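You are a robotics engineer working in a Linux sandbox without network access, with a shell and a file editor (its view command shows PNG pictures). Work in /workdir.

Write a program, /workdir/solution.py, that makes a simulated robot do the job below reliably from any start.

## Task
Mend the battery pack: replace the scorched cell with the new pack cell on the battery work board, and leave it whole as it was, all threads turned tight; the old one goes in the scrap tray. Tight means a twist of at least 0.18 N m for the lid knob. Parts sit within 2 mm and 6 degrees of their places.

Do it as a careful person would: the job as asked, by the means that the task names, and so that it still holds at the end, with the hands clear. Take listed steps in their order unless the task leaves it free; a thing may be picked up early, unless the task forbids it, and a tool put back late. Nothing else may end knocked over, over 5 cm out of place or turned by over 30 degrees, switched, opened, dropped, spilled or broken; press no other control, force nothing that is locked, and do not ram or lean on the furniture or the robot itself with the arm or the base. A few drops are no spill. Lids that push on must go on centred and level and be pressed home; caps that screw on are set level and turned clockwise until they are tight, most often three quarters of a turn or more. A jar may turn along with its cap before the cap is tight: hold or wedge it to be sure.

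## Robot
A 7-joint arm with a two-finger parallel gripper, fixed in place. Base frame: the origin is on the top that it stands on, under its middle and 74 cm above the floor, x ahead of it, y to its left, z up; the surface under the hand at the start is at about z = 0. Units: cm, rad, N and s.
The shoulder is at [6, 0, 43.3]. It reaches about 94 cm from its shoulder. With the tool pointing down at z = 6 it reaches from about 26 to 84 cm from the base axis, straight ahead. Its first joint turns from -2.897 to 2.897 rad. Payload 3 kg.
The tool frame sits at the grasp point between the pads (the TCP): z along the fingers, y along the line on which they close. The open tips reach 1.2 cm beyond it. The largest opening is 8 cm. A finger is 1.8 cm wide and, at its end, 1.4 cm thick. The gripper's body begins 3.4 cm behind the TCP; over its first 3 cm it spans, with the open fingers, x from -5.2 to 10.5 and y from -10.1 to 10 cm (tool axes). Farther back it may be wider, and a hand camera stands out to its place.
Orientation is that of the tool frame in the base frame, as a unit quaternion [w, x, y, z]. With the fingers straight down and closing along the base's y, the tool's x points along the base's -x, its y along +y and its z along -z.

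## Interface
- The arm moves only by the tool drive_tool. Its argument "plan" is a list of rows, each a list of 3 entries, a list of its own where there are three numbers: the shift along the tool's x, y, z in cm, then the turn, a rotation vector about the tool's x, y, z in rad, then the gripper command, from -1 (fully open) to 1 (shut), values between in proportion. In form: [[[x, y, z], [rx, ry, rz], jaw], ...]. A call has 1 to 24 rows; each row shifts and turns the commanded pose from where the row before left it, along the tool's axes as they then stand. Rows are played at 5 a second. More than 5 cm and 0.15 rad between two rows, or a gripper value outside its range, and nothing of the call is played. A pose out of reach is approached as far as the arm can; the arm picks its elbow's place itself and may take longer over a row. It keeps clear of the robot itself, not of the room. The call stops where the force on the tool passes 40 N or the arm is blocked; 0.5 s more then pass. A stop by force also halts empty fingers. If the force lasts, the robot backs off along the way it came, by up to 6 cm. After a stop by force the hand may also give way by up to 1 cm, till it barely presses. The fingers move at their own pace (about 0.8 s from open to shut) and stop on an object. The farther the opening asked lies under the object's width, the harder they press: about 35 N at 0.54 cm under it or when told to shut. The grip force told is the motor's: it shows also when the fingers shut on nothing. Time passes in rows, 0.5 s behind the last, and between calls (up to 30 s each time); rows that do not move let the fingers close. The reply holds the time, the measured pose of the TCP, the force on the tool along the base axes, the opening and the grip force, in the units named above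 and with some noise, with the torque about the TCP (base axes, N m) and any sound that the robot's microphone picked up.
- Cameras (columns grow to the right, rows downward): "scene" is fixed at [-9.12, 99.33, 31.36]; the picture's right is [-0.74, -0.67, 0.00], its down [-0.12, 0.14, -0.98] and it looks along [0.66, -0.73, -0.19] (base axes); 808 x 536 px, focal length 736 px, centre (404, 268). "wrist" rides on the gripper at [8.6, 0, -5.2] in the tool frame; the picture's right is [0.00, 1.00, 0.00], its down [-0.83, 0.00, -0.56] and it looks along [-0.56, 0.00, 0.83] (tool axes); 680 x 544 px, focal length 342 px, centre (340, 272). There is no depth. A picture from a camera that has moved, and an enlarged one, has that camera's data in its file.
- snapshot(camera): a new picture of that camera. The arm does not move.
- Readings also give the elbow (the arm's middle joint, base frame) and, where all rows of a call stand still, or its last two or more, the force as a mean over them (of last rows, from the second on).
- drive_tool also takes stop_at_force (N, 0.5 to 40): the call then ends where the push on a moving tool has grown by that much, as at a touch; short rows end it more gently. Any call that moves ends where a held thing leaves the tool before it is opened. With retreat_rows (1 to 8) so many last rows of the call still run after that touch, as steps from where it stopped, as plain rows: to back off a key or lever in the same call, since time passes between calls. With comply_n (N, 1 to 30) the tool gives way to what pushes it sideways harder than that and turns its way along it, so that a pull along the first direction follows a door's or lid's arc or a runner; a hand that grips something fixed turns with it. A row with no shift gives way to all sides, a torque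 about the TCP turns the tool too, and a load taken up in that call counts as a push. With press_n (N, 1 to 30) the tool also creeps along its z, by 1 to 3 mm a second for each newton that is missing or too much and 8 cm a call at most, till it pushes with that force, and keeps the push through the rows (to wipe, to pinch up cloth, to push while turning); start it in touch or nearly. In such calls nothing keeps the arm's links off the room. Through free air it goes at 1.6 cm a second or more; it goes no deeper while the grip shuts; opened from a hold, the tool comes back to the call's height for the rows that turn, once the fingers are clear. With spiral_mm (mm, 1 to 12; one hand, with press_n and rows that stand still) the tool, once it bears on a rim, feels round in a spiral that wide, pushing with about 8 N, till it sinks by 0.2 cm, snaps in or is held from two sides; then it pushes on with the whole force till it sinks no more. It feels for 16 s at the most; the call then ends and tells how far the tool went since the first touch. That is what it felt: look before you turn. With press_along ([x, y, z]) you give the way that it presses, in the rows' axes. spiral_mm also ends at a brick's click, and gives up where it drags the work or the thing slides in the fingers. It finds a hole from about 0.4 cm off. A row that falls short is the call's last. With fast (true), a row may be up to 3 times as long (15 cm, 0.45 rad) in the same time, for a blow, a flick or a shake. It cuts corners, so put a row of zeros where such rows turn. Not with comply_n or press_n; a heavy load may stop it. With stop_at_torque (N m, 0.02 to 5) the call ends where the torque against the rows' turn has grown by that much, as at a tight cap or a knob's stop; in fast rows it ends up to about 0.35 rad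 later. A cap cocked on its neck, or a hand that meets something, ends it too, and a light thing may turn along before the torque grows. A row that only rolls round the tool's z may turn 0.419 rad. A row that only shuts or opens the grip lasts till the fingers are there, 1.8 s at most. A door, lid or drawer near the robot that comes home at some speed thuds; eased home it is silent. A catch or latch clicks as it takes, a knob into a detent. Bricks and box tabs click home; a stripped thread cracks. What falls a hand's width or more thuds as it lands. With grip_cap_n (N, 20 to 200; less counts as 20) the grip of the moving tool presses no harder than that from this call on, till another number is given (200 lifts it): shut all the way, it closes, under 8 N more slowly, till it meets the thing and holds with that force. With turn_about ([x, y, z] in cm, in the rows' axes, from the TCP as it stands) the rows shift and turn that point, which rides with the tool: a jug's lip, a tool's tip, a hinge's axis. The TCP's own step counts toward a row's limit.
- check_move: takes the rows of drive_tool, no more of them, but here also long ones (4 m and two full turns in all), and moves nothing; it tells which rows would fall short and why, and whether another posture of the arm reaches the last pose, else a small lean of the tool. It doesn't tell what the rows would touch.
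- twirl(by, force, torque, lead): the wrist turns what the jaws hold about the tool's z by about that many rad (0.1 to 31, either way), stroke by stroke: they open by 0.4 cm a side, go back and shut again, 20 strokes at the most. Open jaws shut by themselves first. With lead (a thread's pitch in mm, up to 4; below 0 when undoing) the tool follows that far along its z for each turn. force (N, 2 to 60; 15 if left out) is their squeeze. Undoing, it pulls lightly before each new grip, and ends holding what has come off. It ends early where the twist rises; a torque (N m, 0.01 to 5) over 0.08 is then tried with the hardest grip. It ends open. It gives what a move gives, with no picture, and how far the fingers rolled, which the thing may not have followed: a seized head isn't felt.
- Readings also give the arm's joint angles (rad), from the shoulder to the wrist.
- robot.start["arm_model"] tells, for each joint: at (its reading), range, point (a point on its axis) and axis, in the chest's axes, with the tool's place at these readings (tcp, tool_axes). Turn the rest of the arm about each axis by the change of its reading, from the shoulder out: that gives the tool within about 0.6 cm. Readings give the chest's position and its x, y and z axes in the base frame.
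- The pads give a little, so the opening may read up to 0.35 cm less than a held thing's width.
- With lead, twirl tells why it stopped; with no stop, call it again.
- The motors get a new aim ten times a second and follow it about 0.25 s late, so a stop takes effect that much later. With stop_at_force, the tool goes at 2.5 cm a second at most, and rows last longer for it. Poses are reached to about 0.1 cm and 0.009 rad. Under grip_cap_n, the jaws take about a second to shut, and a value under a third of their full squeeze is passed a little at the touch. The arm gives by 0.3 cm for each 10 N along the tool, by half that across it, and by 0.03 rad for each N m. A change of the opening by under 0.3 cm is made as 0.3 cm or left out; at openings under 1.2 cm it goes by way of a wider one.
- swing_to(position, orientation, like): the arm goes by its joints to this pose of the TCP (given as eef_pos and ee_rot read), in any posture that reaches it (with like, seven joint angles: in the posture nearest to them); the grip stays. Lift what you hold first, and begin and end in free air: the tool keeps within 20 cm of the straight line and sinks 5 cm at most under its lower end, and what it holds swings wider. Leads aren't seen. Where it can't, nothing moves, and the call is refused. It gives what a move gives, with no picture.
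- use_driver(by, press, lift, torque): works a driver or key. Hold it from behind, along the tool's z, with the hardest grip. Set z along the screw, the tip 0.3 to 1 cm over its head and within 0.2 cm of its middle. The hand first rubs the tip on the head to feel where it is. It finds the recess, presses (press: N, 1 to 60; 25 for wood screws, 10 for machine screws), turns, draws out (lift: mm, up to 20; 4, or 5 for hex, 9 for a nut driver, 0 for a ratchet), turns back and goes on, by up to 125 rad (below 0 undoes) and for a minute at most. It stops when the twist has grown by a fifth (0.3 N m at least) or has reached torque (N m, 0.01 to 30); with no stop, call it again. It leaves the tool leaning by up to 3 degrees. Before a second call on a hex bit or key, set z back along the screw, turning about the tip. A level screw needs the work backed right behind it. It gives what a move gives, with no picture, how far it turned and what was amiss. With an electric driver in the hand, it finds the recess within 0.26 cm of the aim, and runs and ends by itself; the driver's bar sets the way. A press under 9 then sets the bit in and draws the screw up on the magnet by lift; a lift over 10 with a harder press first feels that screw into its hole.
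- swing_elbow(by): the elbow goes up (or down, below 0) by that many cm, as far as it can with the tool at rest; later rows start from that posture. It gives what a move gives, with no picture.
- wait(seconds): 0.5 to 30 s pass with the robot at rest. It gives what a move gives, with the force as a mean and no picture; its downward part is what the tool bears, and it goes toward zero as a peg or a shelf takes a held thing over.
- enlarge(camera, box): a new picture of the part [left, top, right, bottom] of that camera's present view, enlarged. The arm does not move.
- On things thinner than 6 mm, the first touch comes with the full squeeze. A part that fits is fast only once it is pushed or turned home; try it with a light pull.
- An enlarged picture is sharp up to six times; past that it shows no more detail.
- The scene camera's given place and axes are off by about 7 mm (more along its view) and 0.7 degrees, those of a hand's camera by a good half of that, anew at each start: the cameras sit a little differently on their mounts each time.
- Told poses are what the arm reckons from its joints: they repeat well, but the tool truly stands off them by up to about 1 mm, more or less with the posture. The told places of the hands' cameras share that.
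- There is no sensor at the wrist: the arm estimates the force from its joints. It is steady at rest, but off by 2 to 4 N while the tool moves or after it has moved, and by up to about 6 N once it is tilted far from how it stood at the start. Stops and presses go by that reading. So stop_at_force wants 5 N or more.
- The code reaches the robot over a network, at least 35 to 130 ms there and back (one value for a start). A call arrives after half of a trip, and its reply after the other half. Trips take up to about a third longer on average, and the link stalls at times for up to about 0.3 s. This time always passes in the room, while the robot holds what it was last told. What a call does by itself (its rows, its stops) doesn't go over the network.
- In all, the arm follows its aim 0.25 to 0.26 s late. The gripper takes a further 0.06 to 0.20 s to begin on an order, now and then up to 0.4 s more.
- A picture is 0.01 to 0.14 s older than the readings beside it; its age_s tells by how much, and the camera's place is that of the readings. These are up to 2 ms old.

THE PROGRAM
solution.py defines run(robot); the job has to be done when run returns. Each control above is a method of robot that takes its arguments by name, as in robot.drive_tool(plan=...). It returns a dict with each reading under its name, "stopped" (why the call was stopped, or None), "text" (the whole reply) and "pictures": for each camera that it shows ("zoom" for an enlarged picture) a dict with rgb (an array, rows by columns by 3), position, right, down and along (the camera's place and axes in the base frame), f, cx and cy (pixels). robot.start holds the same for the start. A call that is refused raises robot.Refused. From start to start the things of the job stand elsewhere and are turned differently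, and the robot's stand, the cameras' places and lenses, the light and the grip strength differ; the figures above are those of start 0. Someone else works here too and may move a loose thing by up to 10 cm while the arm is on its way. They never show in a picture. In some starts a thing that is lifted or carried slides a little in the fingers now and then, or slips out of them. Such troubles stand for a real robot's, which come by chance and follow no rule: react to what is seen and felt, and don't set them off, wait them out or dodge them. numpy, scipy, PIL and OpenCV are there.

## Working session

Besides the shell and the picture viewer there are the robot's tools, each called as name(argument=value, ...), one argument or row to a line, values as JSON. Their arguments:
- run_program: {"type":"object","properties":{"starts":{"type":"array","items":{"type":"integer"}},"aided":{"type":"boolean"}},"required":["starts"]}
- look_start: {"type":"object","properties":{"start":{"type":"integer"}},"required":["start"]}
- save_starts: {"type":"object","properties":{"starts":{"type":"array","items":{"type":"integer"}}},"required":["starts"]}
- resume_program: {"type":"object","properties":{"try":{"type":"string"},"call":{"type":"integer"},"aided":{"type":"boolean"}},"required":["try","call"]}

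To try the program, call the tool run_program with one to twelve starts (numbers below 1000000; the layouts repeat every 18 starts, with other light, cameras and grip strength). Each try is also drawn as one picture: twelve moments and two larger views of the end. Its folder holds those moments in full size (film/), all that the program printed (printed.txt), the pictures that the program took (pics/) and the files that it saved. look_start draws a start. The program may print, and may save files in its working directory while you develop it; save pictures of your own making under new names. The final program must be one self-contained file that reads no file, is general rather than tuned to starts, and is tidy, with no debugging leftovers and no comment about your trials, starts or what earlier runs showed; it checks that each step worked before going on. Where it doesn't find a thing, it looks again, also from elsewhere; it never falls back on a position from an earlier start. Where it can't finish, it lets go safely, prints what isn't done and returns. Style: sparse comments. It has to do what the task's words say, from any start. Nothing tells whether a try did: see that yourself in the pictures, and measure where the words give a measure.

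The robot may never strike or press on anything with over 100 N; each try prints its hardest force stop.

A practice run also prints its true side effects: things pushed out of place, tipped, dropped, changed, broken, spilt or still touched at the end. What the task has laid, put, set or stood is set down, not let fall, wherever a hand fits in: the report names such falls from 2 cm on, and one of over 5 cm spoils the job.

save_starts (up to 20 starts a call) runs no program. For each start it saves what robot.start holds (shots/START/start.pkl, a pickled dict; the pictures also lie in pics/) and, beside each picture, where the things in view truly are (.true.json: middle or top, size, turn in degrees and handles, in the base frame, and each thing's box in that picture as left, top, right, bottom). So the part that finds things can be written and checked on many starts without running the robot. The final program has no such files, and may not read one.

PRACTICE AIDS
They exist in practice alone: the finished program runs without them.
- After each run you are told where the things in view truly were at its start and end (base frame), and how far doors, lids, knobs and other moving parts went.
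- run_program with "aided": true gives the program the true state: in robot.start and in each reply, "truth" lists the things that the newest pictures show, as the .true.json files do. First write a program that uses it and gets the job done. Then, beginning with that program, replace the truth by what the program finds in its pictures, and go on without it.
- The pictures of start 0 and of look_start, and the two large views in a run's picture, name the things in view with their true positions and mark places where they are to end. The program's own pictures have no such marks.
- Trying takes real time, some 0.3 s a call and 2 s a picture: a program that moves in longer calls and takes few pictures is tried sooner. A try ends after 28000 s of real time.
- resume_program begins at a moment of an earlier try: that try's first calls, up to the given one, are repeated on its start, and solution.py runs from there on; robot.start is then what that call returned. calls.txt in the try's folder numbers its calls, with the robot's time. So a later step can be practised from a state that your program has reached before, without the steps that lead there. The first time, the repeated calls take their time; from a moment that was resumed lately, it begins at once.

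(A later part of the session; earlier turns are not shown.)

```bash
cd /workdir; sed -n 1,420p src/d_job.py
```

```text
# The job

STROKE = 5.4
ON_GROUND = [1, 1, .03, 0, 0, .3]


def spot(view, shape, known, level, allowed):
    """Resting poses that explain a patch of the shape's colour in the view, best first, with their scores."""
    rgb, valid = view.rgb, view.clear() > 0
    for body in known:
        if body.shape.colours & shape.colours or body.shape in (CASE, LID, TRAY):
            valid &= cv2.dilate(view.silhouette(body), np.ones((5, 5))) == 0
    mask = np.max([cv2.GaussianBlur(share(rgb, colour), (0, 0), 1) for colour in shape.colours], 0) > .5
    mask = ndimage.binary_fill_holes(ndimage.binary_opening(mask, iterations=2 if shape is LID else 1)) & valid
    labels, count = ndimage.label(mask)
    found = []
    for label in np.flatnonzero(np.bincount(labels.ravel())[1:] > 40) + 1:
        patch = labels == label
        centre = np.argwhere(patch).mean(0)[::-1]
        if not allowed(view.on_level(centre, BOARD_TOP + 2)[0]):
            continue
        for rest in shape.rests:
            corners = apply(rest, shape.corners)
            rest = flat(*-apply(rest, shape.middle)[:2], -corners[:, 2].min()) @ rest
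            height = np.ptp(corners[:, 2]) / 2
            best = (0, None)
            for yaw in np.arange(0, np.pi, .1) if shape.order == 1 or abs(rest[2, 2]) < .5 else [0]:
                uv = centre
                for _ in range(2):
                    z = level(view.on_level(uv, BOARD_TOP + height)[0])
                    body = Body(shape, flat(*view.on_level(uv, z + height)[0, :2], z, yaw) @ rest)
                    drawn = (view.silhouette(body) > 0) & valid
                    moments = cv2.moments(drawn.view(np.uint8))
                    if not .4 < moments['m00'] / patch.sum() < 3:
                        break
                    uv = uv + centre - np.array([moments['m10'], moments['m01']]) / moments['m00']
                else:
                    best = max(best, ((drawn & patch).sum() / (drawn | patch).sum(), body.T), key=lambda b: b[0])
            if best[0] > .5 and allowed(best[1][:3, 3]):
                found.append(best)
    return sorted(found, key=lambda b: -b[0])


class Job:
    def __init__(self, robot):
        self.robot, self.arm = robot, Arm(robot)
        self.bench, self.case = Body(BENCH), Body(CASE)
        self.tray, self.lid = Body(TRAY, name='scrap tray'), Body(LID, name='lid')
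        self.contact, self.new = Body(CONTACT, name='contact board'), Body(CELL, name='new cell')
        self.old, self.cells = Body(OLD_CELL, name='scorched cell'), []
        self.knobs = [Body(KNOB, name='lid knob') for _ in range(2)]
        self.held = self.grip = self.ground = None

    # What stands where

    def things(self, *without):
        bodies = (self.bench, self.case, self.tray, self.lid, self.contact, self.new, self.old, *self.cells, *self.knobs)
        return [body for body in bodies if body.T is not None and body not in without]

    def space(self, *without):
        points = [apply(body.T, body.shape.skin) for body in self.things(self.held, *without)]
        return Space(np.vstack([apply(self.bench.T, LEAFLET), *points]))

    def local(self, P):
        return apply(inv(self.bench.T), P)

    def level(self, p):
        """The height of what a thing at p would rest on."""
        x, y, _ = self.local(p)
        return BOARD_TOP if abs(x) < 29 and abs(y - 5) < 10 else 0.

    def in_work_area(self, p):
        x, y, _ = self.local(p)
        return abs(x) < 50 and -30 < y < (15.3 if abs(x) < 26 else 22)

    def seat(self, x, z):
        return self.case.T @ flat(x, 0, z)

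    # Getting about

    def travel(self, goal, step=None):
        """Goes up, across and down to goal, as low as leaves room for the hand and what it holds."""
        arm, space = self.arm, self.space()
        arm.resync()
        boxes = hand_boxes(arm.opening)

        def room(tool):
            gap = space.gaps(tool, boxes).min()
            return min(gap, space.gaps(tool @ self.grip, self.held.shape.boxes).min()) if self.held else gap

        margin = min(1.2, max(.45, min(room(arm.aim), room(goal)) - .05))
        for z in np.arange(max(arm.aim[2, 3], goal[2, 3]), 46):
            over = [frame([*T[:2, 3], z], T[:3, :3]) for T in (arm.aim, goal)]
            if all(room(tool) > margin for tool in [over[0], *glide(*over, .8)]):
                break
        else:
            raise Trouble('there is no free way for the hand')
        legs = [T for T, before in zip([*over, goal], [arm.aim, *over]) if not np.allclose(T, before, atol=2e-3)]
        if not arm.go(*legs, step=step or (2.5 if self.held else 3.5)):
            raise Trouble('the arm did not get through')

    def view_of(self, p, height, yaw):
        """A picture of the place p from above, facing as nearly along yaw as there is room for."""
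        space = self.space()
        for back, extra, turn in sorted(((back, extra, turn) for back in (0, 5, 10, 16) for extra in (0, 6, 14)
                                         for turn in np.arange(-3, 3.1, .5)),
                                        key=lambda option: option[0] + option[1] + 12 * abs(option[2])):
            tool = flat(p[0], p[1], height + extra, yaw + turn) @ flat(-back) @ DOWN
            if reachable(tool) and space.gaps(tool, hand_boxes(8)).min() > 1.5:
                self.travel(tool)
                return self.arm.look()
        raise Trouble('a place cannot be looked at')

    # Finding things

    def find_bench(self):
        arm, scene = self.arm, Camera()
        arm.open(8)
        arm.rise(max(38 - arm.aim[2, 3], 0), step=3)
        for attempt in range(8):
            if attempt % 4 == 0:
                score, T = match_bench(View(self.robot.snapshot(camera='scene')['pictures']['scene'], scene), step=1.)
            else:
                azimuth = (attempt % 4 - 2) * .9
                p = (flat(yaw=azimuth) @ flat(45, 0, 45))[:3, 3]
                arm.go(upright(p, azimuth))
                score, T = match_bench(arm.look(), step=1.)
            if score < .9:
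                continue
            tools = [T @ flat(z=38, yaw=yaw) @ DOWN for yaw in (0, np.pi / 2, np.pi)]
            tools = [tool for tool in tools if reachable(tool)]
            if tools and arm.go(min(tools, key=lambda tool: abs(wrist_turn(tool)))):
                view = arm.look()
                balance(view, match_bench(view, T)[1])
                score, T = match_bench(view, T, .3)
                if score > 1.1:
                    self.assume_pack(T)
                    return view
        raise Trouble('the battery pack was not found')

    def assume_pack(self, T):
        self.bench.T = self.case.T = T
        self.lid.T = self.seat(0, LID_SEAT)
        for knob, x in zip(self.knobs, (-STUD_X, STUD_X)):
            knob.T = self.seat(x, KNOB_SEAT)

    def survey(self):
        """Measures the pack and the hand camera's mount together from views all round, and maps the bench."""
        views = [self.find_bench()]
        stands = [(-4, -11, 28, np.pi / 2), (4, -1, 21, -np.pi / 2), (-7, 1, 19, 0), (6, -3, 19, np.pi), (0, 0, 16.5, 0)]
        stands = [self.bench.T @ flat(*stand) @ DOWN for stand in stands]
        for tool in sorted(stands, key=wrist_turn):
            views.append(self.view_of(tool[:3, 3], tool[2, 3], heading(tool)))
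        mount = [.4, .4, .4, .01, .01, .01]
        fit(views, [(knob, [1, 1, 0, 0, 0, 0]) for knob in self.knobs], [self.lid], (1., .7, .5, .3), mount)
        a, b = (knob.T[:2, 3] for knob in self.knobs)
        self.assume_pack(flat(*(a + b) / 2, 0, np.arctan2(*(b - a)[::-1])))
        for knob in self.knobs:
            self.align_lobes(knob, views)
        loose = [(body, [1, 1, 0, 0, 0, .1]) for body in (*self.knobs, self.lid, self.case)]
        shares = fit(views, loose, [self.bench], (.3, .2, .12, .06), mount)
        if min(shares) < .4 or norm(self.case.T[:3, 3] - self.bench.T[:3, 3]) > .3:
            raise Trouble('the battery pack could not be measured')
        self.contact.T = self.seat(0, CONTACT_SEAT)
        self.cells = [Body(CELL, self.seat(x, CELL_SEAT)) for x in SLOTS]
        self.map_ground(views)
        for body in (self.tray, self.new):
            if not self.recognise(body, views):
                self.search(body)

    def map_ground(self, views):
        """Notes, on a grid round the pack, the height of bare table and bare board."""
        xs, ys = np.arange(-45, 45.1), np.arange(-22, 15.1)
        x, y = np.meshgrid(xs, ys)
        on_board = (np.abs(x) < 29) & (np.abs(y - 5) < 10)
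        self.ground = np.full(x.shape, np.nan)
        for colour, z, where in (('wood', 0, ~on_board), ('board', BOARD_TOP, on_board)):
            for view in views:
                image = cv2.GaussianBlur(share(cv2.blur(view.rgb, (3, 3)), colour) * view.clear(), (0, 0), 1.5)
                self.ground[where & (view.plan(image, self.bench.T @ flat(z=z), xs, ys) > .7)] = z

    def is_bare(self, P, z):
        i, j = np.round(self.local(P)[:, 1::-1] + [22, 45]).astype(int).T
        inside = (i >= 0) & (i < self.ground.shape[0]) & (j >= 0) & (j < self.ground.shape[1])
        return inside.all() and (self.ground[i, j] == z).all()

    def align_lobes(self, knob, views):
        trials = []
        for yaw in np.arange(4) * TURN / 32:
            trial = Body(KNOB, knob.T @ flat(yaw=yaw))
            quality = fit(views, [(trial, [.3, .3, 0, 0, 0, .1])], self.things(knob), (.3, .12, .06))[0]
            trials.append((quality, trial.T))
        quality, knob.T = max(trials, key=lambda trial: trial[0])
        return quality

    def measure(self, body, views, reach=.5):
        """Corrects the pose of a resting thing; False, with the pose kept, where it is not seen there."""
        before = body.T
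        pivot = flat(*body.middle)
        slack = [1, 1, 0, 0, 0, .3 * (body.shape.order < 9 or tilt(body.T) > 1)]
        quality = fit(views, [(body, slack, pivot)], self.things(body), (reach, reach / 2, .12, .06))[0]
        if body.shape is KNOB and tilt(body.T) < .3:
            quality = self.align_lobes(body, views)
        if quality < .45:
            body.T = before
        return quality >= .45

    def recognise(self, body, views):
        """Picks the thing out of the views, wherever it is."""
        before, trials = body.T, []
        for view in views:
            for overlap, T in spot(view, body.shape, self.things(body), self.level, self.in_work_area)[:3]:
                trial = Body(body.shape, T)
                slack = [1, 1, 0, 0, 0, .3 * (body.shape.order < 9 or tilt(T) > 1)]
                quality = fit(views, [(trial, slack, flat(*trial.middle))], self.things(body))[0]
                trials.append((overlap * quality, trial.T))
        score, T = max(trials, key=lambda trial: trial[0], default=(0, None))
        if score < .25:
            return False
        if before is not None and body.shape.order == 1 and T[:3, 0] @ before[:3, 0] < 0:
            T = T @ flat(yaw=np.pi)
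        body.T = T
        return True

    def search(self, body):
        """Looks for a thing where it was last, and then all over the bench."""
        along = heading(self.bench.T)
        stands = [(apply(self.bench.T, [x, y, 0]), 28, along + yaw) for x, y, yaw in
                  ((0, -13, np.pi / 2), (0, 3, -np.pi / 2), (-18, 2, np.pi), (18, 2, 0), (-24, -13, np.pi / 2),
                   (24, -13, np.pi / 2), (-10, 4, 0), (10, 4, np.pi))]
        if body.T is not None:
            stands = [(body.middle, 22, heading(self.arm.aim) + turn) for turn in (0, 2.5)] + stands
        before, body.T = body.T, None
        self.arm.open(8)
        for stand in stands:
            view = self.view_of(*stand)
            body.T = before
            if self.recognise(body, [view]):
                closer = self.view_of(body.middle, 17, heading(view.tool) + 1)
                if self.recognise(body, [view, closer]) and self.measure(body, [closer]):
                    return
            body.T = None
        raise Trouble(f'the {body.name} was not found')

    def inspect_case(self):
        """Looks along the pack with an empty hand and measures where the case now stands."""
        for attempt in range(3):
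            yaws = heading(self.case.T) + np.array([0, np.pi])
            yaw = min(yaws, key=lambda yaw: abs(wrap(yaw - heading(self.arm.aim))))
            view = self.view_of(self.case.T[:3, 3], 16.5 + 3 * attempt, yaw + attempt * np.pi / 2)
            if self.measure(self.case, [view], .3 + .3 * attempt):
                return view
        raise Trouble('the case is not where it was')

    # Taking and leaving

    def grasps(self, body):
        """Ways to hold an upright part, as the tool's pose in the part's frame, each with a cost."""
        shape = body.shape
        turns = [np.pi / 8] if shape is KNOB else [0] if shape.order > 1 else [0, np.pi]
        leans = (0, .2, -.2, .35, .5) if shape is OLD_CELL else (0,)
        return [(flat(z=z, yaw=turn) @ pitch(lean) @ DOWN, rank + 3 * abs(lean))
                for rank, z in enumerate(shape.holds) for turn in turns for lean in leans]

    def choose(self, body, grasps, goals=()):
        """The part's pose, the grasp and the goal that leave the hand most room at both ends."""
        space, opening, best = self.space(body), body.shape.width + 1.4, (np.inf, None, None, None)
        for grasp, cost in grasps:
            start = min(((space.cost(T @ grasp, opening) + .1 * abs(wrist_turn(T @ grasp) - wrist_turn(self.arm.aim)), T)
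                         for T in body.shape.variants(body.T)), key=lambda option: option[0])
            if cost + start[0] < best[0]:
                end = min(((extra + space.cost(T @ grasp, opening), T) for T, extra in goals),
                          key=lambda option: option[0], default=(0, None))
                best = min(best, (cost + start[0] + end[0], start[1], grasp, end[1]), key=lambda option: option[0])
        return None if best[1] is None else best[1:]

    def approach(self, body, grasp):
        """Brings the open fingers round a part; False where it is not there."""
        arm, planned = self.arm, body.T
        arm.open(body.shape.width + 1.4)
        self.travel(flat(z=5) @ planned @ grasp)
        if not self.measure(body, [arm.look()]):
            self.search(body)
            return False
        body.T = max(body.shape.variants(body.T), key=lambda T: np.trace(T[:3, :3].T @ planned[:3, :3]))
        if norm(body.T[:3, 3] - planned[:3, 3]) > .6:
            return False
        tool = body.T @ grasp
        arm.go(flat(z=2.5) @ tool, step=1.5)
        if not arm.go(tool, step=.5, stop_at_force=10):
            arm.rise(4)
            return False
        arm.settle(tool, turn=body.shape.order == 1)
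        return True

    def seize(self, body):
        """Shuts the fingers on a resting part and notes how it sits in them."""
        arm = self.arm
        if abs(arm.close() - body.shape.width) > .3:
            return False
        view = arm.look()
        body.T = flat(*view.tool[:3, 1] * (view.tool[:3, 1] @ (view.tool[:3, 3] - body.middle))) @ body.T
        rough = body.T
        if body.shape is KNOB and tilt(body.T) < .3:
            self.align_lobes(body, [view])
        roll = .015 * (body.shape.order > 8)
        level = flat(*view.tool[:3, 3], heading(view.tool))
        quality = fit([view], [(body, [.2, .1, 0, roll, roll, .05 * (body.shape.order < 9)], level)],
                      self.things(body), (.3, .15, .06))[0]
        if quality < .3 or norm(body.T[:3, 3] - rough[:3, 3]) > .5:
            body.T = rough
        self.held, self.grip, arm.holding = body, inv(view.tool) @ body.T, arm.opening
        self.seen_grip, self.grip_quality = self.fit_grip(view, self.grip)
        return True

    def fit_grip(self, view, grip):
        trial = Body(self.held.shape, view.tool @ grip)
        roll = .02 if trial.shape.order > 8 else .002
        quality = fit([view], [(trial, [.5, .05, .5, roll, .1, .02], view.tool)], (), (.5, .25, .12, .06))[0]
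        return inv(view.tool) @ trial.T, quality

    def check_grip(self):
        """Measures how the held part has slid in the fingers."""
        view = self.arm.look()
        seen, quality = self.fit_grip(view, self.seen_grip)
        if quality < .7 * self.grip_quality:
            slides = [twist([x, 0, z, 0, angle, 0]) for x in (-.6, 0, .6) for z in (-.2, .4, 1) for angle in (-.2, 0, .2)]
            seen, quality = max([(seen, quality), *(self.fit_grip(view, slide @ self.seen_grip) for slide in slides)],
                                key=lambda trial: trial[1])
        slide = seen @ inv(self.seen_grip)
        corners = apply(self.grip, self.held.shape.corners)
        if quality > .5 * self.grip_quality and np.abs(apply(slide, corners) - corners).max() > .08:
            self.grip, self.seen_grip = slide @ self.grip, seen
        self.held.T = view.tool @ self.grip
        return view

    def pick(self, body, goals=lambda: ()):
        """Takes an upright part so that it can be put at one of the goals; gives that goal."""
        for _ in range(6):
            if tilt(body.T) > .35:
                self.stand_up(body)
                continue
            plan = self.choose(body, self.grasps(body), goals())
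            if plan is None:
                raise Trouble(f'the hand finds no room round the {body.name}')
            body.T, grasp, goal = plan
            if self.approach(body, grasp):
                if self.seize(body):
                    return goal
                self.let_go(body.shape.width + 1.4)
        raise Trouble(f'the {body.name} could not be taken')

    def let_go(self, opening=None):
        arm = self.arm
        if self.held:
            self.held.T, opening = arm.pose @ self.grip, opening or arm.opening + 1.4
        self.held = None
        arm.open(opening)
        arm.rise(4, step=1.2)

    def tool_for(self, goal):
        """The tool's pose that puts the held part at goal; a round part may be turned about its axis."""
        tool = goal @ inv(self.grip)
        if self.held.shape.order > 1 and tilt(goal) < .3:
            yaw = wrap(heading(goal) - heading(tool), TURN / self.held.shape.order) * (self.held.shape is not KNOB)
            tool = goal @ flat(yaw=yaw) @ inv(self.grip)
        return tool

    def set_down(self, goal):
        arm, body = self.arm, self.held
        self.travel(flat(z=2) @ self.tool_for(goal))
        self.check_grip()
        tool = self.tool_for(goal)
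        arm.go(flat(z=.8) @ tool, step=.6, stop_at_force=12)
        arm.go(flat(z=-.1) @ tool, step=.3, stop_at_force=8)
        self.let_go()
        body.T = flat(*body.T[:2, 3], goal[2, 3], heading(body.T) - heading(goal)) @ frame(R=goal[:3, :3])

    def free_places(self, body, rest=np.eye(4), yaws=None, gap=3.5):
        """Bare places where a thing can rest well clear of the others, nearest to the pack first."""
        shape, found = body.shape, []
        rest = flat(*-apply(rest, shape.middle)[:2], -min(apply(rest, shape.corners)[:, 2].min(), 0)) @ rest
        size = np.ptp(apply(rest, shape.corners), axis=0)[:2]
        x, y = np.meshgrid(*(np.linspace(-s / 2 - 1.2, s / 2 + 1.2, int(s) + 4) for s in size))
        footprint = np.c_[x.ravel(), y.ravel(), np.zeros(x.size)]
        others = [(cKDTree(apply(other.T, other.shape.skin)[::3, :2]), gap + 3 * (other in (self.new, self.tray)))
                  for other in self.things(body, self.bench, *self.cells)]
        for x in np.arange(-36, 36.1, 2):
            for y in np.arange(-19, 12):
                for yaw in yaws or [0]:
                    T = self.bench.T @ flat(x, y, 0, yaw)
                    P, z = apply(T, footprint), self.level(T[:3, 3])
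                    if self.is_bare(P, z) and all(tree.query(P[:, :2])[0].min() > need - 1.2 for tree, need in others):
                        found.append((flat(z=z) @ T @ rest, .05 * norm(T[:2, 3] - body.middle[:2]) + .2 * abs(yaw)))
        return sorted(found, key=lambda place: place[1])

    def park(self):
        """Sets the held part down upright on a free place."""
        body, space = self.held, self.space()
        yaws = [0] if body.shape.order > 1 else [0, np.pi / 2, -np.pi / 2]
        best = (np.inf, None)
        for place, cost in self.free_places(body, yaws=yaws):
            if cost > best[0]:
                break
            for T in body.shape.variants(place)[::max(1, body.shape.order // 8)]:
                tool = self.tool_for(T)
                turning = .1 * abs(wrist_turn(tool) - wrist_turn(self.arm.aim))
                best = min(best, (cost + turning + space.cost(tool, body.shape.width + 1.4), T), key=lambda b: b[0])
        if best[1] is None:
            raise Trouble(f'there is no free place for the {body.name}')
        self.set_down(best[1])

    def recover(self):
        """Finds the part that has slipped out of the fingers."""
        body, self.held = self.held, None
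        body.T = self.arm.pose @ self.grip
        self.search(body)
```

```bash
cd /workdir; sed -n 421,1000p src/d_job.py
```

```text
    def stand_up(self, body):
        """Stands a lying cell on its minus end: takes it with the hand leaning one way and leaves it leaning the other."""
        if body.shape is not CELL:
            raise Trouble(f'the {body.name} has fallen over')
        if not self.plus_end_known(body):
            return
        axis = body.T[:3, 2]
        body.T = flat(*body.T[:3, 3], np.arctan2(axis[1], axis[0])) @ ON_END
        slanted = flat(-.8, 0, 4.6) @ pitch(-np.pi / 4) @ DOWN
        space, opening = self.space(body), body.shape.width + 1.4
        try:
            if np.isfinite(space.cost(body.T @ slanted, opening)):
                grasp = slanted
                options = [(cost + space.cost(T @ grasp, opening) + .3 * abs(wrist_turn(T @ grasp) - wrist_turn(body.T @ grasp)), T)
                           for place, cost in self.free_places(body)[:60:2] for T in CELL.variants(place)[::2]]
            else:
                grasps = [flat(-.55, 0, 3.25) @ inv(ON_END) @ flat(yaw=yaw) @ DOWN for yaw in (0, np.pi)]
                grasp = min(grasps, key=lambda grasp: space.cost(body.T @ grasp, opening))
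                if not np.isfinite(space.cost(body.T @ grasp, opening)):
                    raise Trouble('the hand finds no room round the new cell')
                options = [(cost + space.cost(T @ grasp, opening) + space.cost(T @ slanted, opening), T) for T, cost in
                           self.free_places(body, ON_END, list(np.arange(-3, 5) * TURN / 8))[:300]]
            cost, goal = min(options, key=lambda option: option[0], default=(np.inf, None))
            if not np.isfinite(cost):
                raise Trouble('there is no room to stand the new cell up')
            if self.approach(body, grasp):
                if self.seize(body):
                    self.arm.rise(3)
                    self.set_down(goal)
                else:
                    self.let_go(opening)
        except Lost:
            self.recover()

    def plus_end_known(self, cell):
        """Looks at both ends of a lying cell, and turns its frame so that z points to the one with the white ring."""
        axis, whiteness = cell.T[:3, 2], []
        for end, way in ((CELL_LENGTH, 1), (0, -1)):
            view = self.view_of(cell.middle + 3 * way * axis, 10, np.arctan2(*(-way * axis)[1::-1]))
            if not self.measure(cell, [view]):
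                self.search(cell)
                return False
            ring = sample(view.rgb, view.project(apply(cell.T, lift(circle(.53), end))))
            whiteness.append(np.median(ring.min(1)))
        if whiteness[1] > whiteness[0]:
            cell.T = cell.T @ flat(z=CELL_LENGTH) @ INVERTED
        return True

    # Opening the pack

    def over_knob(self, knob, turn):
        """The grasp on a knob that has the wrist turned so far from its middle."""
        return inv(knob.T) @ upright(knob.T[:3, 3] + [0, 0, KNOB.holds[0]], mid_heading(knob.T[:3, 3]) + turn)

    def reach_knob(self, knob, turn):
        """Brings the open fingers round a knob on its stud, with the wrist turned so far from its middle."""
        arm = self.arm
        arm.open(KNOB.width + 1.3)
        for attempt in range(3):
            self.travel(flat(z=3 + 2 * attempt) @ knob.T @ self.over_knob(knob, turn))
            if self.measure(knob, [arm.look()]):
                tool = knob.T @ self.over_knob(knob, turn)
                if arm.go(flat(z=1.5) @ tool, tool, step=.6, stop_at_force=10):
                    arm.settle(tool)
                    return
                arm.rise(3)
        raise Trouble('a lid knob could not be reached')

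    def grip_knob(self, **options):
        if abs(self.arm.close(**options) - KNOB.width) > .35:
            raise Trouble('a lid knob is not between the fingers')

    def unscrew(self, knob):
        """Turns a knob off its stud and ends holding it."""
        arm = self.arm
        self.reach_knob(knob, -STROKE / 2)
        for stroke in range(9):
            self.grip_knob()
            arm.roll(STROKE, THREAD * STROKE / TURN)
            knob.T = flat(z=THREAD * STROKE / TURN * (stroke < 5)) @ knob.T
            if stroke >= 4 and self.comes_off(knob):
                return
            arm.open(KNOB.width + 1.2)
            arm.roll(-STROKE)
        raise Trouble('a lid knob does not come off')

    def comes_off(self, knob):
        """Lifts the gripped knob a little and sees whether the pack stays behind."""
        arm = self.arm
        stud = knob.T[:3, 3].copy()
        knob.T = flat(*arm.pose[:2, 3], arm.pose[2, 3] - KNOB.holds[0])
        if not self.seize(knob):
            raise Trouble('a lid knob is not between the fingers')
        before = arm.look()
        fit([before], [(self.lid, [.1, .1, .05, 0, .005, .005])], self.things(self.lid), (.3, .12, .06))
        arm.rise(.5, step=.25)
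        after, lid = arm.look(), Body(LID, self.lid.T)
        knob.T = after.tool @ self.grip
        fit([after], [(lid, [.02, .02, .3, .005, .03, .002])], self.things(self.lid), (.5, .25, .12, .06))
        if apply(lid.T @ inv(self.lid.T), stud)[2] - stud[2] < .17:
            return True
        arm.rise(-.5, step=.25)
        self.held = None
        return False

    def put_aside(self, body, clearance):
        """Draws the held part straight up off the pack and parks it."""
        try:
            self.arm.rise(clearance, step=.6)
            self.park()
        except Lost:
            self.recover()

    def open_pack(self):
        for knob in self.knobs:
            try:
                self.unscrew(knob)
                self.put_aside(knob, 1)
            except Lost:
                self.recover()
        for part in (self.lid, self.contact):
            self.pick(part)
            self.put_aside(part, STUD_TOP + 1 - part.T[2, 3])

    # Changing the cell

    def ring_brightness(self, view):
        rings = [apply(self.seat(x, CELL_SEAT), lift(circle(.53), 6.45)) for x in SLOTS]
        return np.array([np.median(sample(view.rgb, view.project(ring)).min(1)) for ring in rings])

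    def find_scorched(self):
        """The slot whose cell has no white ring."""
        for _ in range(3):
            rings = self.ring_brightness(self.inspect_case())
            if np.sort(rings)[0] < .5 * np.sort(rings)[1]:
                slot = int(rings.argmin())
                self.cells = [Body(CELL, self.seat(x, CELL_SEAT)) for i, x in enumerate(SLOTS) if i != slot]
                self.old.T = self.seat(SLOTS[slot], CELL_SEAT)
                return slot
            self.view_of(self.case.T[:3, 3], 20, heading(self.arm.aim) + np.pi)
        raise Trouble('the scorched cell was not made out')

    def tray_places(self):
        return [(T, .1 * np.hypot(x, y)) for x in np.linspace(-4, 4, 5) for y in (-2.4, 0, 2.4)
                for T in OLD_CELL.variants(self.tray.T @ flat(x, y, .4))[::2]]

    def scrap_old(self):
        old = self.old
        if not self.measure(self.tray, [self.view_of(self.tray.middle, 20, heading(self.arm.aim))]):
            self.search(self.tray)
        goal = self.pick(old, self.tray_places)
        self.arm.rise(7.3, step=.8)
        self.set_down(goal)

    # Closing the pack

    def lower_on(self, seat, entry, feel):
        """Lowers the held part to its seat, which it first meets with its foot at the height entry."""
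        arm, part = self.arm, self.held
        tool, depth = self.tool_for(seat), entry + .25 - seat[2, 3]
        if not arm.go(flat(z=depth + 1) @ tool, flat(z=depth) @ tool, step=.8, stop_at_force=10):
            return False
        arm.settle(flat(z=depth) @ tool, self.grip[:3, 3], turn=part.shape.order == 1)

        def left():
            return (arm.pose @ self.grip)[2, 3] - seat[2, 3]

        arm.rise(-left() - .1, step=.3, stop_at_force=9)
        if left() > .12 and feel:
            arm.stay(10, press_n=8, spiral_mm=2)
            arm.rise(-left() - .1, step=.3, stop_at_force=9)
        return left() < .12

    def mount(self, part, x, z, entry, aside=0.):
        """Fetches a part and puts it in its place in the pack."""
        arm = self.arm
        self.inspect_case()

        def seats():
            return [(T, 0) for T in part.shape.variants(self.seat(x, z))]

        for _ in range(6):
            try:
                seat = self.pick(part, seats)
                arm.rise(1.5, step=.7)
                hover = max(entry, CELL_SEAT + CELL_LENGTH) + 1.2 - z
                for attempt in range(4):
                    self.travel(self.case.T @ flat(0, aside, hover) @ inv(self.case.T) @ self.tool_for(seat))
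                    view = self.check_grip()
                    if attempt:
                        self.measure(self.case, [view], .3)
                        seat = max((T for T, _ in seats()), key=lambda T: T[:3, 0] @ seat[:3, 0])
                    arm.go(flat(z=hover) @ self.tool_for(seat), step=1.5)
                    if self.lower_on(seat, entry, attempt > 0):
                        break
                    arm.rise(z + hover - (arm.pose @ self.grip)[2, 3], step=.6)
                else:
                    self.park()
                    self.inspect_case()
                    continue
                self.let_go()
            except Lost:
                self.recover()
                self.inspect_case()
                continue
            if self.sits(part, x, z):
                return
        raise Trouble(f'the {part.name} is not in its place')

    def sits(self, part, x, z):
        view = self.inspect_case()
        part.T = seat = self.seat(x, z)
        if part.shape is KNOB:
            self.align_lobes(part, [view])
        tip = .03 * (part.shape.order == 1)
        quality = fit([view], [(part, [.2, .2, .2, 0, tip, tip])], self.things(part))[0]
        miss = untwist(inv(seat) @ part.T)
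        if quality > .4 and norm(miss[:2]) < .2 and abs(miss[2]) < .2 and tilt(part.T) < .04:
            return True
        if quality < .4:
            self.search(part)
        return False

    def start_knob(self, knob, x):
        """Fetches a knob, sets it on its stud and gives it its first turn."""
        arm, rest = self.arm, KNOB_SEAT + 4 * THREAD
        for _ in range(6):
            try:
                self.inspect_case()
                self.pick(knob)
                arm.rise(1.5, step=.7)
                for attempt in range(4):
                    stud = self.seat(x, rest)[:3, 3]
                    yaw = mid_heading(stud) + STROKE / 2 + wrap(heading(arm.pose @ self.grip) - heading(arm.pose))
                    seat = flat(*stud, yaw)
                    self.travel(flat(z=1.4) @ self.tool_for(seat))
                    view = self.check_grip()
                    if self.lower_on(seat, STUD_TOP, attempt > 0):
                        break
                    arm.rise(1.2, step=.6)
                else:
                    self.park()
                    continue
                axis = flat(*(arm.aim @ self.grip)[:3, 3])
                start = inv(axis) @ arm.aim
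                arm.follow([axis @ flat(z=-s * THREAD * STROKE / TURN, yaw=-s * STROKE) @ start
                            for s in np.linspace(0, 1, 41)[1:]])
                knob.T, self.held = arm.pose @ self.grip, None
                knob.T = flat(*knob.T[:3, 3], heading(knob.T))
                arm.open(arm.opening + 1.3)
                return
            except Lost:
                self.recover()
        raise Trouble('a lid knob could not be set on its stud')

    def run_down(self, knob, strokes):
        arm = self.arm
        for _ in range(strokes):
            arm.roll(STROKE)
            arm.settle(knob.T @ flat(z=KNOB.holds[0]))
            self.grip_knob()
            arm.roll(-5.2, -THREAD * 5.2 / TURN)
            knob.T = flat(z=-THREAD * 5.2 / TURN) @ knob.T
            arm.open(KNOB.width + 1.2)
            arm.roll(-.2)

    def tighten(self, knob):
        """Turns a knob till it holds against the fingers' twist."""
        arm = self.arm
        self.reach_knob(knob, STROKE / 2)
        for _ in range(8):
            if wrist_turn(arm.aim) < -1.5:
                arm.roll(STROKE / 2 - wrist_turn(arm.aim))
            arm.settle(knob.T @ flat(z=KNOB.holds[0]))
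            self.grip_knob(grip_cap_n=35)
            if arm.roll(-2 - wrist_turn(arm.aim), 0, .12, stop_at_torque=.3):
                arm.open(KNOB.width + 1.2)
                continue
            self.align_lobes(knob, [arm.look()])
            before = heading(knob.T)
            arm.roll(-.4, 0, .1)
            arm.stay(3)
            twist_held = arm.reply['ft_torque'][2]
            arm.open(KNOB.width + 1.2)
            arm.stay(3)
            twist_held -= arm.reply['ft_torque'][2]
            quality = self.align_lobes(knob, [arm.look()])
            followed = -wrap(heading(knob.T) - before + .25, TURN / 8) + .25
            print('tighten', round(twist_held, 2), round(followed, 2), round(quality, 2))
            if quality > .5 and followed < .2:
                arm.rise(4, step=1.2)
                return
        raise Trouble('a lid knob does not get tight')

    def close_pack(self):
        self.mount(self.contact, 0, CONTACT_SEAT, STUD_TOP - .2)
        self.mount(self.lid, 0, LID_SEAT, STUD_TOP)
        for knob, x in zip(self.knobs, (-STUD_X, STUD_X)):
            self.start_knob(knob, x)
            self.run_down(knob, 3)
            self.arm.rise(4, step=1.2)
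        for knob in (*self.knobs[::-1], self.knobs[1]):
            self.tighten(knob)
        self.inspect_case()

    def mend(self):
        self.survey()
        self.open_pack()
        slot = self.find_scorched()
        self.scrap_old()
        self.mount(self.new, SLOTS[slot], CELL_SEAT, SLOT_RIM, aside=-2.3)
        self.close_pack()
        self.arm.rise(8, step=2)


def run(robot):
    job = Job(robot)
    try:
        job.mend()
    except Trouble as trouble:
        print('Not done:', trouble)
```

```bash
cd /workdir; for s in 3 7 15; do echo ==== $s; grep -v '^#' runs/009_start$s/log.txt | cut -c1-200 | tail -70; done
```

```text
==== 3
<< seize lid True [  0.08 -17.15   0.     0.02   0.  ] cpu 0.1 grip [ 0.03 -0.03 -1.65  0.07  0.15] seen [-0.01 -0.03 -1.62  0.08  0.23] 0.75
<< pick lid  [  0.08 -17.15   0.     0.02   0.  ] cpu 0.2
   fit fit_grip [0.84]
<< check_grip lid  [-0.05  0.05 12.51  0.02  0.04] cpu 0.0 grip [ 0.03 -0.03 -1.65  0.07  0.15] seen [-0.01 -0.03 -1.62  0.08  0.23] 0.75
>> lower_on lid
<< lower_on lid True [-0.05  0.05 12.51  0.02  0.04] cpu 0.0
   fit measure [1.]
<< measure case True [-0.02 -0.04  0.    0.14  0.  ] cpu 0.0
   fit sits [0.52]
<< sits lid True [-0.05  0.04  8.44  0.11  0.43] cpu 0.1
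<< mount lid  [-0.05  0.04  8.44  0.11  0.43] cpu 2.2
>> start_knob lid knob
   fit measure [1.]
<< measure case True [ 0.   -0.04  0.    0.15  0.  ] cpu 0.0
>> pick lid knob
<< choose lid knob  [ -7.96  -9.96   0.   -89.39   0.  ] cpu 0.0
>> approach lid knob
   fit measure [0.9]
<< measure lid knob True [-7.91 -9.96  0.   44.67  0.  ] cpu 0.1
<< approach lid knob True [-7.91 -9.96  0.   44.67  0.  ] cpu 0.1
   fit seize [1.]
   fit fit_grip [1.]
<< seize lid knob True [-7.86 -9.95  0.   44.88  0.  ] cpu 0.1 grip [ 0.02 -0.03 -1.58  0.15 -0.14] seen [-0.11 -0.03 -1.49  0.15 -0.18] 1.0
<< pick lid knob  [-7.86 -9.95  0.   44.88  0.  ] cpu 0.3
   fit fit_grip [1.]
<< check_grip lid knob  [ -6.9   -0.    12.45 151.4    0.12] cpu 0.0 grip [ 0.02 -0.03 -1.58  0.15 -0.14] seen [-0.11 -0.03 -1.49  0.15 -0.18] 1.0
>> lower_on lid knob
<< lower_on lid knob True [ -6.9   -0.    12.45 151.4    0.12] cpu 0.0
<< start_knob lid knob  [  -6.78   -0.07   11.05 -157.73    0.  ] cpu 0.5
>> run_down lid knob
<< run_down lid knob  [  -6.78   -0.07   10.8  -157.73    0.  ] cpu 0.1
>> start_knob lid knob
   fit measure [0.97]
<< measure case True [ 0.03 -0.07  0.    0.51  0.  ] cpu 0.1
>> pick lid knob
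<< choose lid knob  [  6.04  -9.94   0.   -89.81   0.  ] cpu 0.0
>> approach lid knob
   fit measure [0.91]
<< measure lid knob True [  5.99 -10.     0.    90.59   0.  ] cpu 0.1
<< approach lid knob True [  5.99 -10.     0.    90.59   0.  ] cpu 0.1
   fit seize [0.98]
   fit fit_grip [0.98]
<< seize lid knob True [ 5.97 -9.92  0.   90.81  0.  ] cpu 0.1 grip [ 0.09 -0.03 -1.6  -0.12 -0.03] seen [-0.04 -0.03 -1.51 -0.11  0.21] 0.98
<< pick lid knob  [ 5.97 -9.92  0.   90.81  0.  ] cpu 0.3
   fit fit_grip [1.]
<< check_grip lid knob  [  6.83   0.08  12.51 156.82   0.38] cpu 0.0 grip [ 0.09 -0.03 -1.6  -0.12 -0.03] seen [-0.04 -0.03 -1.51 -0.11  0.21] 0.98
>> lower_on lid knob
<< lower_on lid knob True [  6.83   0.08  12.51 156.82   0.38] cpu 0.0
<< start_knob lid knob  [   6.86    0.01   10.99 -152.33    0.  ] cpu 0.6
>> run_down lid knob
<< run_down lid knob  [   6.86    0.01   10.74 -152.33    0.  ] cpu 0.1
>> tighten lid knob
   fit measure [0.92]
<< measure lid knob True [   6.85    0.11   10.74 -146.68    0.  ] cpu 0.1
tighten 0.29 0.16 0.94
<< tighten lid knob  [   6.79   -0.     10.74 -161.37    0.  ] cpu 0.4
>> tighten lid knob
   fit measure [0.93]
<< measure lid knob True [  -6.74    0.12   10.8  -155.76    0.  ] cpu 0.1
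tighten -0.02 0.39 0.93
tighten 0.01 0.01 0.97
<< tighten lid knob  [  -6.61    0.04   10.8  -124.05    0.  ] cpu 0.6
>> tighten lid knob
   fit measure [0.89]
<< measure lid knob True [   6.94   -0.     10.74 -117.42    0.  ] cpu 0.1
tighten 0.05 0.03 0.96
<< tighten lid knob  [   6.93   -0.11   10.74 -117.2     0.  ] cpu 0.3
   fit measure [0.99]
<< measure case True [ 0.05 -0.01  0.   -0.52  0.  ] cpu 0.1
END 568 calls 1899 s real
==== 7
   fit comes_off [1.]
   fit comes_off [0.91]
<< comes_off lid knob True [ -6.99  -0.04  11.68 -30.8    0.05] cpu 0.2
<< unscrew lid knob  [ -6.99  -0.04  11.68 -30.8    0.05] cpu 0.4
>> park lid knob
>> set_down lid knob
   fit fit_grip [0.98]
<< check_grip lid knob  [-15.95   6.89   3.39 -89.53   0.21] cpu 0.0 grip [ 0.17  0.01 -1.61 -0.1  -0.12] seen [-0.01  0.   -1.51 -0.1   0.08] 1.0
<< set_down lid knob  [-15.96   6.9    1.4  -89.53   0.  ] cpu 0.1
<< park lid knob  [-15.96   6.9    1.4  -89.53   0.  ] cpu 2.2
>> unscrew lid knob
   fit measure [0.78]
<< measure lid knob True [ 6.77  0.02 10.7   0.12  0.  ] cpu 0.1
   fit seize [1.]
   fit fit_grip [0.98]
<< seize lid knob True [  6.78   0.09  11.09 -28.22   0.  ] cpu 0.1 grip [-0.02  0.   -1.59 -0.12 -0.03] seen [-0.08  0.   -1.55 -0.12  0.4 ] 0.98
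   fit comes_off [0.77]
   fit comes_off [0.94]
<< comes_off lid knob True [  6.81   0.06  11.62 -28.22   0.02] cpu 0.2
<< unscrew lid knob  [  6.81   0.06  11.62 -28.22   0.02] cpu 0.4
>> park lid knob
>> set_down lid knob
   fit fit_grip [0.89]
<< check_grip lid knob  [  8.02 -11.93   1.88 -89.82   0.82] cpu 0.0 grip [ 0.1   0.   -1.64 -0.12 -0.86] seen [ 0.04 -0.   -1.61 -0.12 -0.44] 0.98
<< set_down lid knob  [  8.1  -12.02   0.   -89.92   0.  ] cpu 0.1
<< park lid knob  [  8.1  -12.02   0.   -89.92   0.  ] cpu 1.9
>> pick lid
<< choose lid  [-0.11 -0.01  8.57  0.12  0.37] cpu 0.0
>> approach lid
   fit measure [0.94]
<< measure lid True [-0.01  0.01  8.57 -0.01  0.37] cpu 0.0
<< approach lid True [-0.01  0.01  8.57 -0.01  0.37] cpu 0.1
   fit seize [0.63]
   fit fit_grip [0.6]
<< seize lid True [-0.    0.    8.57 -0.23  0.37] cpu 0.1 grip [ 0.05  0.02 -1.65 -0.02  0.15] seen [ 0.07  0.   -1.71  0.   -0.27] 0.6
<< pick lid  [-0.    0.    8.57 -0.23  0.37] cpu 0.2
>> park lid
>> set_down lid
   fit fit_grip [0.67]
<< check_grip lid  [  2.1  -19.06   1.94   0.28   0.22] cpu 0.0 grip [ 0.05  0.02 -1.65 -0.02  0.15] seen [ 0.07  0.   -1.71  0.   -0.27] 0.6
<< set_down lid  [  2.16 -19.06   0.     0.37   0.  ] cpu 0.1
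<< park lid  [  2.16 -19.06   0.     0.37   0.  ] cpu 0.4
>> pick contact board
<< choose contact board  [0.01 0.01 8.7  0.05 0.  ] cpu 0.0
>> approach contact board
   fit measure [0.85]
<< measure contact board True [0.   0.02 8.7  0.06 0.  ] cpu 0.0
<< approach contact board True [0.   0.02 8.7  0.06 0.  ] cpu 0.1
   fit seize [0.79]
   fit fit_grip [0.75]
<< seize contact board True [-0.    0.02  8.7   0.08  0.  ] cpu 0.1 grip [ 0.03 -0.   -1.73  0.01  0.13] seen [ 0.02  0.   -1.7   0.01  0.23] 0.75
<< pick contact board  [-0.    0.02  8.7   0.08  0.  ] cpu 0.2
>> park contact board
>> set_down contact board
>> recover contact board
>> search contact board
<< recognise contact board False [-13.24  -9.4   12.27   0.18   0.15] cpu 0.2
<< recognise contact board False [-13.24  -9.4   12.27   0.18   0.15] cpu 0.2
<< recognise contact board False [-13.24  -9.4   12.27   0.18   0.15] cpu 0.2
<< recognise contact board False [-13.24  -9.4   12.27   0.18   0.15] cpu 0.1
   fit recognise [0.21]
   fit recognise [0.25]
<< recognise contact board False [-13.24  -9.4   12.27   0.18   0.15] cpu 0.2
<< recognise contact board False [-13.24  -9.4   12.27   0.18   0.15] cpu 0.0
<< recognise contact board False [-13.24  -9.4   12.27   0.18   0.15] cpu 0.2
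<< recognise contact board False [-13.24  -9.4   12.27   0.18   0.15] cpu 0.0
<< recognise contact board False [-13.24  -9.4   12.27   0.18   0.15] cpu 0.2
<< recognise contact board False [-13.24  -9.4   12.27   0.18   0.15] cpu 0.2
Not done: the contact board was not found
END 149 calls 564 s real
==== 15
<< mount new cell  [ 2.06 -0.06  2.39 -0.08  0.  ] cpu 2.2
>> mount contact board
   fit measure [0.99]
<< measure case True [ 0.   -0.04  0.   -0.11  0.  ] cpu 0.1
>> pick contact board
<< choose contact board  [ 12.1  -16.99   0.     0.25   0.  ] cpu 0.0
>> approach contact board
   fit measure [0.79]
<< measure contact board True [ 12.13 -17.     0.     0.28   0.  ] cpu 0.0
<< approach contact board True [ 12.13 -17.     0.     0.28   0.  ] cpu 0.1
<< seize contact board False [ 12.13 -17.     0.     0.28   0.  ] cpu 0.0
<< choose contact board  [ 12.13 -17.     0.     0.28   0.  ] cpu 0.0
>> approach contact board
   fit measure [0.8]
<< measure contact board True [ 12.13 -17.01   0.     0.24   0.  ] cpu 0.0
<< approach contact board True [ 12.13 -17.01   0.     0.24   0.  ] cpu 0.1
<< seize contact board False [ 12.13 -17.01   0.     0.24   0.  ] cpu 0.0
<< choose contact board  [ 12.13 -17.01   0.     0.24   0.  ] cpu 0.0
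>> approach contact board
   fit measure [0.83]
<< measure contact board True [ 12.13 -17.01   0.     0.24   0.  ] cpu 0.0
<< approach contact board True [ 12.13 -17.01   0.     0.24   0.  ] cpu 0.1
<< seize contact board False [ 12.13 -17.01   0.     0.24   0.  ] cpu 0.0
<< choose contact board  [ 12.13 -17.01   0.     0.24   0.  ] cpu 0.0
>> approach contact board
   fit measure [0.86]
<< measure contact board True [ 12.13 -17.04   0.     0.22   0.  ] cpu 0.0
<< approach contact board True [ 12.13 -17.04   0.     0.22   0.  ] cpu 0.1
   fit seize [0.73]
   fit fit_grip [0.71]
<< seize contact board True [ 12.18 -17.14   0.     0.5    0.  ] cpu 0.1 grip [ 0.02 -0.03 -1.76  0.02 -0.03] seen [ 0.   -0.03 -1.72  0.01  0.04] 0.71
<< pick contact board  [ 12.18 -17.14   0.     0.5    0.  ] cpu 0.3
   fit fit_grip [0.71]
<< check_grip contact board  [-0.03 -0.07 12.26 -0.04  0.21] cpu 0.0 grip [ 0.02 -0.03 -1.76  0.02 -0.03] seen [ 0.   -0.03 -1.72  0.01  0.04] 0.71
>> lower_on contact board
<< lower_on contact board True [-0.03 -0.07 12.26 -0.04  0.21] cpu 0.0
   fit measure [1.]
<< measure case True [-0.02 -0.04  0.   -0.09  0.  ] cpu 0.1
   fit sits [0.84]
<< sits contact board True [-0.06 -0.06  8.73 -0.32  0.1 ] cpu 0.1
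<< mount contact board  [-0.06 -0.06  8.73 -0.32  0.1 ] cpu 0.7
>> mount lid
   fit measure [1.]
<< measure case True [-0.02 -0.03  0.   -0.08  0.  ] cpu 0.1
>> pick lid
<< choose lid  [ -7.94 -14.12   0.     0.29   0.  ] cpu 0.0
>> approach lid
   fit measure [0.88]
<< measure lid True [ -7.87 -14.16   0.     0.35   0.  ] cpu 0.0
<< approach lid True [ -7.87 -14.16   0.     0.35   0.  ] cpu 0.1
   fit seize [0.58]
   fit fit_grip [0.6]
<< seize lid True [ -7.91 -14.16   0.     0.33   0.  ] cpu 0.1 grip [-0.02 -0.03 -1.59 -0.18 -0.15] seen [-0.01 -0.03 -1.55 -0.18 -0.18] 0.6
<< pick lid  [ -7.91 -14.16   0.     0.33   0.  ] cpu 0.2
   fit fit_grip [0.79]
<< check_grip lid  [-0.06 -0.14 12.4  -0.3   0.3 ] cpu 0.0 grip [-0.02 -0.03 -1.59 -0.18 -0.15] seen [-0.01 -0.03 -1.55 -0.18 -0.18] 0.6
>> lower_on lid
<< lower_on lid True [-0.06 -0.14 12.4  -0.3   0.3 ] cpu 0.0
   fit measure [1.]
<< measure case True [-0.02  0.02  0.    0.15  0.  ] cpu 0.0
   fit sits [0.89]
<< sits lid True [-0.03  0.02  8.59  0.18  0.12] cpu 0.1
<< mount lid  [-0.03  0.02  8.59  0.18  0.12] cpu 0.4
>> start_knob lid knob
   fit measure [1.]
<< measure case True [-0.02 -0.02  0.   -0.1   0.  ] cpu 0.1
>> pick lid knob
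<< choose lid knob  [-12.05   7.87   1.4  -44.47   0.  ] cpu 0.0
Not done: the hand finds no room round the lid knob
END 351 calls 1214 s real
```

```bash
cd /workdir; grep -n 'mount contact' runs/009_start3/log.txt; awk '/>> mount contact/,/>> mount lid/' runs/009_start3/log.txt | cut -c1-230
```

```text
315:>> mount contact board
369:<< mount contact board  [-0.13 -0.08  8.78  0.2   0.41] cpu 0.6
>> mount contact board
#188 301.7 drive 2  [-0.07  0.01 16.48] w-0.38 e [ 0.06  0.08 -0.02] [-2.  0.  7.] F [-0.6, -0.4, 0.2] -0.03 g 3.12 0.1 q7 -0.475 
#189 snapshot 
   fit measure [1.]
<< measure case True [-0.06 -0.06  0.    0.05  0.  ] cpu 0.1
>> pick contact board
<< choose contact board  [-19.93 -14.02   0.     0.35   0.  ] cpu 0.0
>> approach contact board
#190 303.2 drive 1  [-0.07  0.01 16.48] w-0.38 e [ 0.06  0.08 -0.02] [-2.  0.  7.] F [-0.5, -0.4, 0.2] -0.03 g 2.81 0.1 q7 -0.475 
#191 306.6 drive 14  [-19.84 -14.07   6.75] w0.03 e [ 0.08 -0.05  0.05] [0. 0. 1.] F [-0.4, -0.8, 0.4] -0.01 g 2.81 0.1 q7 -0.956 
#192 snapshot 
   fit measure [0.85]
<< measure contact board True [-19.95 -14.     0.     0.17   0.  ] cpu 0.0
#193 308.1 drive 4  [-19.84 -14.05   4.18] w0.03 e [ 0.11 -0.05 -0.02] [0. 0. 4.] F [-0.9, 0.0, 0.0] -0.2 g 2.81 0.1 q7 -0.96 
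#194 310.2 drive 8 {'stop_at_force': 10} [-19.86 -14.09   1.73] w0.03 e [ 0.09 -0.09  0.03] [0. 0. 4.] F [-2.4, -0.3, 0.6] -0.29 g 2.81 0.0 q7 -0.963 
#195 311.0 drive 1  [-19.87 -14.09   1.74] w0.03 e [ 0.1  -0.14  0.05] [0. 0. 7.] F [-2.4, -0.2, 0.5] -0.29 g 2.81 0.0 q7 -0.963 
#196 311.9 drive 1  [-19.87 -13.92   1.69] w0.03 e [ 0.12 -0.02  0.02] [0. 0. 8.] F [-2.2, -0.6, -0.1] -0.19 g 2.81 0.0 q7 -0.96 
#197 312.6 drive 1  [-19.9  -14.04   1.7 ] w0.02 e [ 0.11 -0.06  0.01] [0. 0. 1.] F [-2.1, -0.2, -0.7] -0.18 g 2.81 0.0 q7 -0.956 
#198 313.4 drive 1  [-19.88 -14.01   1.71] w0.03 e [ 0.12 -0.04  0.01] [0. 0. 6.] F [-1.9, 0.2, -0.7] -0.18 g 2.81 0.1 q7 -0.963 
#199 314.2 drive 1  [-19.88 -14.01   1.7 ] w0.03 e [ 0.13 -0.03 -0.01] [0. 0. 9.] F [-1.9, 0.1, -0.7] -0.17 g 2.81 0.0 q7 -0.963 
#200 314.9 drive 1  [-19.88 -14.01   1.7 ] w0.02 e [ 0.14 -0.02 -0.02] [0. 0. 2.] F [-1.8, 0.3, -0.8] -0.14 g 2.81 0.1 q7 -0.956 
#201 315.7 drive 1  [-19.9  -14.01   1.79] w0.03 e [ 0.13 -0.01  0.06] [0. 0. 7.] F [-2.3, 0.1, -1.0] -0.15 g 2.81 0.0 q7 -0.962 
<< approach contact board True [-19.95 -14.     0.     0.17   0.  ] cpu 0.1
#202 316.9 drive 2  [-19.91 -14.01   1.78] w0.03 e [ 0.12 -0.01  0.05] [0. 0. 7.] F [-2.2, 0.1, -1.1] -0.15 g 1.5 42.8 q7 -0.963 
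#203 snapshot 
   fit seize [0.79]
   fit fit_grip [0.79]
<< seize contact board True [-19.93 -14.02  -0.     0.22   0.  ] cpu 0.1 grip [ 0.04 -0.03 -1.77  0.13  0.05] seen [ 0.02 -0.02 -1.73  0.13  0.2 ] 0.79
<< pick contact board  [-19.93 -14.02  -0.     0.22   0.  ] cpu 0.2
#204 318.6 drive 5  [-19.95 -14.02   3.27] w0.03 e [ 0.08 -0.02  0.04] [0. 0. 7.] F [-1.1, -0.7, -0.8] -0.19 g 1.5 43.2 q7 -0.96 
#205 323.0 drive 19  [-0.07  0.06 14.07] w-0.38 e [0.04 0.09 0.01] [0. 1. 3.] F [-2.7, -0.8, -0.9] -0.32 g 1.5 43.2 q7 -0.478 
#206 snapshot 
   fit fit_grip [0.8]
<< check_grip contact board  [-0.07  0.03 12.32  0.23  0.05] cpu 0.0 grip [ 0.04 -0.03 -1.77  0.13  0.05] seen [ 0.02 -0.02 -1.73  0.13  0.2 ] 0.79
#207 323.9 drive 1  [-0.08  0.04 14.09] w-0.38 e [0.03 0.07 0.03] [2. 1. 3.] F [-2.6, -0.8, -0.8] -0.32 g 1.5 42.6 q7 -0.478 
>> lower_on contact board
#208 325.1 drive 3 {'stop_at_force': 10} [-0.07  0.03 13.14] w-0.38 e [0.04 0.06 0.03] [2. 1. 3.] F [-1.5, -0.7, 0.0] -0.02 g 1.5 43.1 q7 -0.48 
#209 325.9 drive 1  [-0.07  0.02 13.12] w-0.38 e [0.03 0.11 0.02] [2. 1. 5.] F [-1.4, -0.4, -0.2] -0.1 g 1.5 43.0 q7 -0.48 
#210 326.8 drive 1  [ 0.02 -0.06 13.12] w-0.38 e [0.1  0.08 0.02] [2. 1. 7.] F [-1.3, -0.8, -0.2] -0.04 g 1.5 43.2 q7 -0.48 
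#211 327.6 drive 1  [-0.1  -0.14 13.1 ] w-0.37 e [ 0.03 -0.01 -0.  ] [2. 1. 9.] F [-1.6, -0.6, -0.7] -0.17 g 1.5 43.1 q7 -0.482 
#212 328.3 drive 1  [-0.09  0.03 13.07] w-0.39 e [ 0.01  0.09 -0.05] [2. 1. 1.] F [-2.0, -0.6, -1.0] -0.12 g 1.5 43.1 q7 -0.471 
#213 329.1 drive 1  [-0.   -0.06 13.2 ] w-0.38 e [0.06 0.06 0.04] [2. 1. 6.] F [-2.0, -0.3, -0.6] -0.06 g 1.5 43.6 q7 -0.48 
#214 329.9 drive 1  [-0.01 -0.05 13.19] w-0.38 e [0.09 0.06 0.09] [2. 1. 8.] F [-1.9, -0.3, -0.6] -0.05 g 1.5 42.7 q7 -0.48 
#215 330.6 drive 1  [-0.02 -0.06 13.04] w-0.38 e [ 0.1   0.05 -0.01] [ 2.  1. 10.] F [-1.6, -0.1, -0.6] 0.03 g 1.5 43.3 q7 -0.48 
#216 333.4 drive 11 {'stop_at_force': 9} [-0.07 -0.06 10.46] w-0.38 e [0.04 0.05 0.08] [ 2.  1. 10.] F [-2.2, -0.5, 0.5] 0.03 g 1.5 42.8 q7 -0.483 
<< lower_on contact board True [-0.07  0.03 12.32  0.23  0.05] cpu 0.0
#217 334.4 drive 1  [-0.08 -0.07 10.36] w-0.38 e [ 0.03  0.04 -0.02] [0. 1. 4.] F [-2.2, -0.4, -0.4] -0.17 g 2.91 0.0 q7 -0.48 
#218 336.3 drive 6  [-0.09 -0.1  14.39] w-0.38 e [0.02 0.01 0.01] [0. 1. 4.] F [-2.5, 0.1, -1.0] -0.27 g 2.91 0.1 q7 -0.492 
#219 337.3 drive 2  [-0.05  0.01 16.51] w-0.38 e [0.02 0.07 0.01] [-2.  0.  0.] F [-2.9, -1.1, -0.5] -0.1 g 2.91 0.0 q7 -0.483 
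#220 snapshot 
   fit measure [1.]
<< measure case True [-0.07 -0.06  0.    0.05  0.  ] cpu 0.1
   fit sits [0.91]
<< sits contact board True [-0.13 -0.08  8.78  0.2   0.41] cpu 0.2
<< mount contact board  [-0.13 -0.08  8.78  0.2   0.41] cpu 0.6
>> mount lid
```

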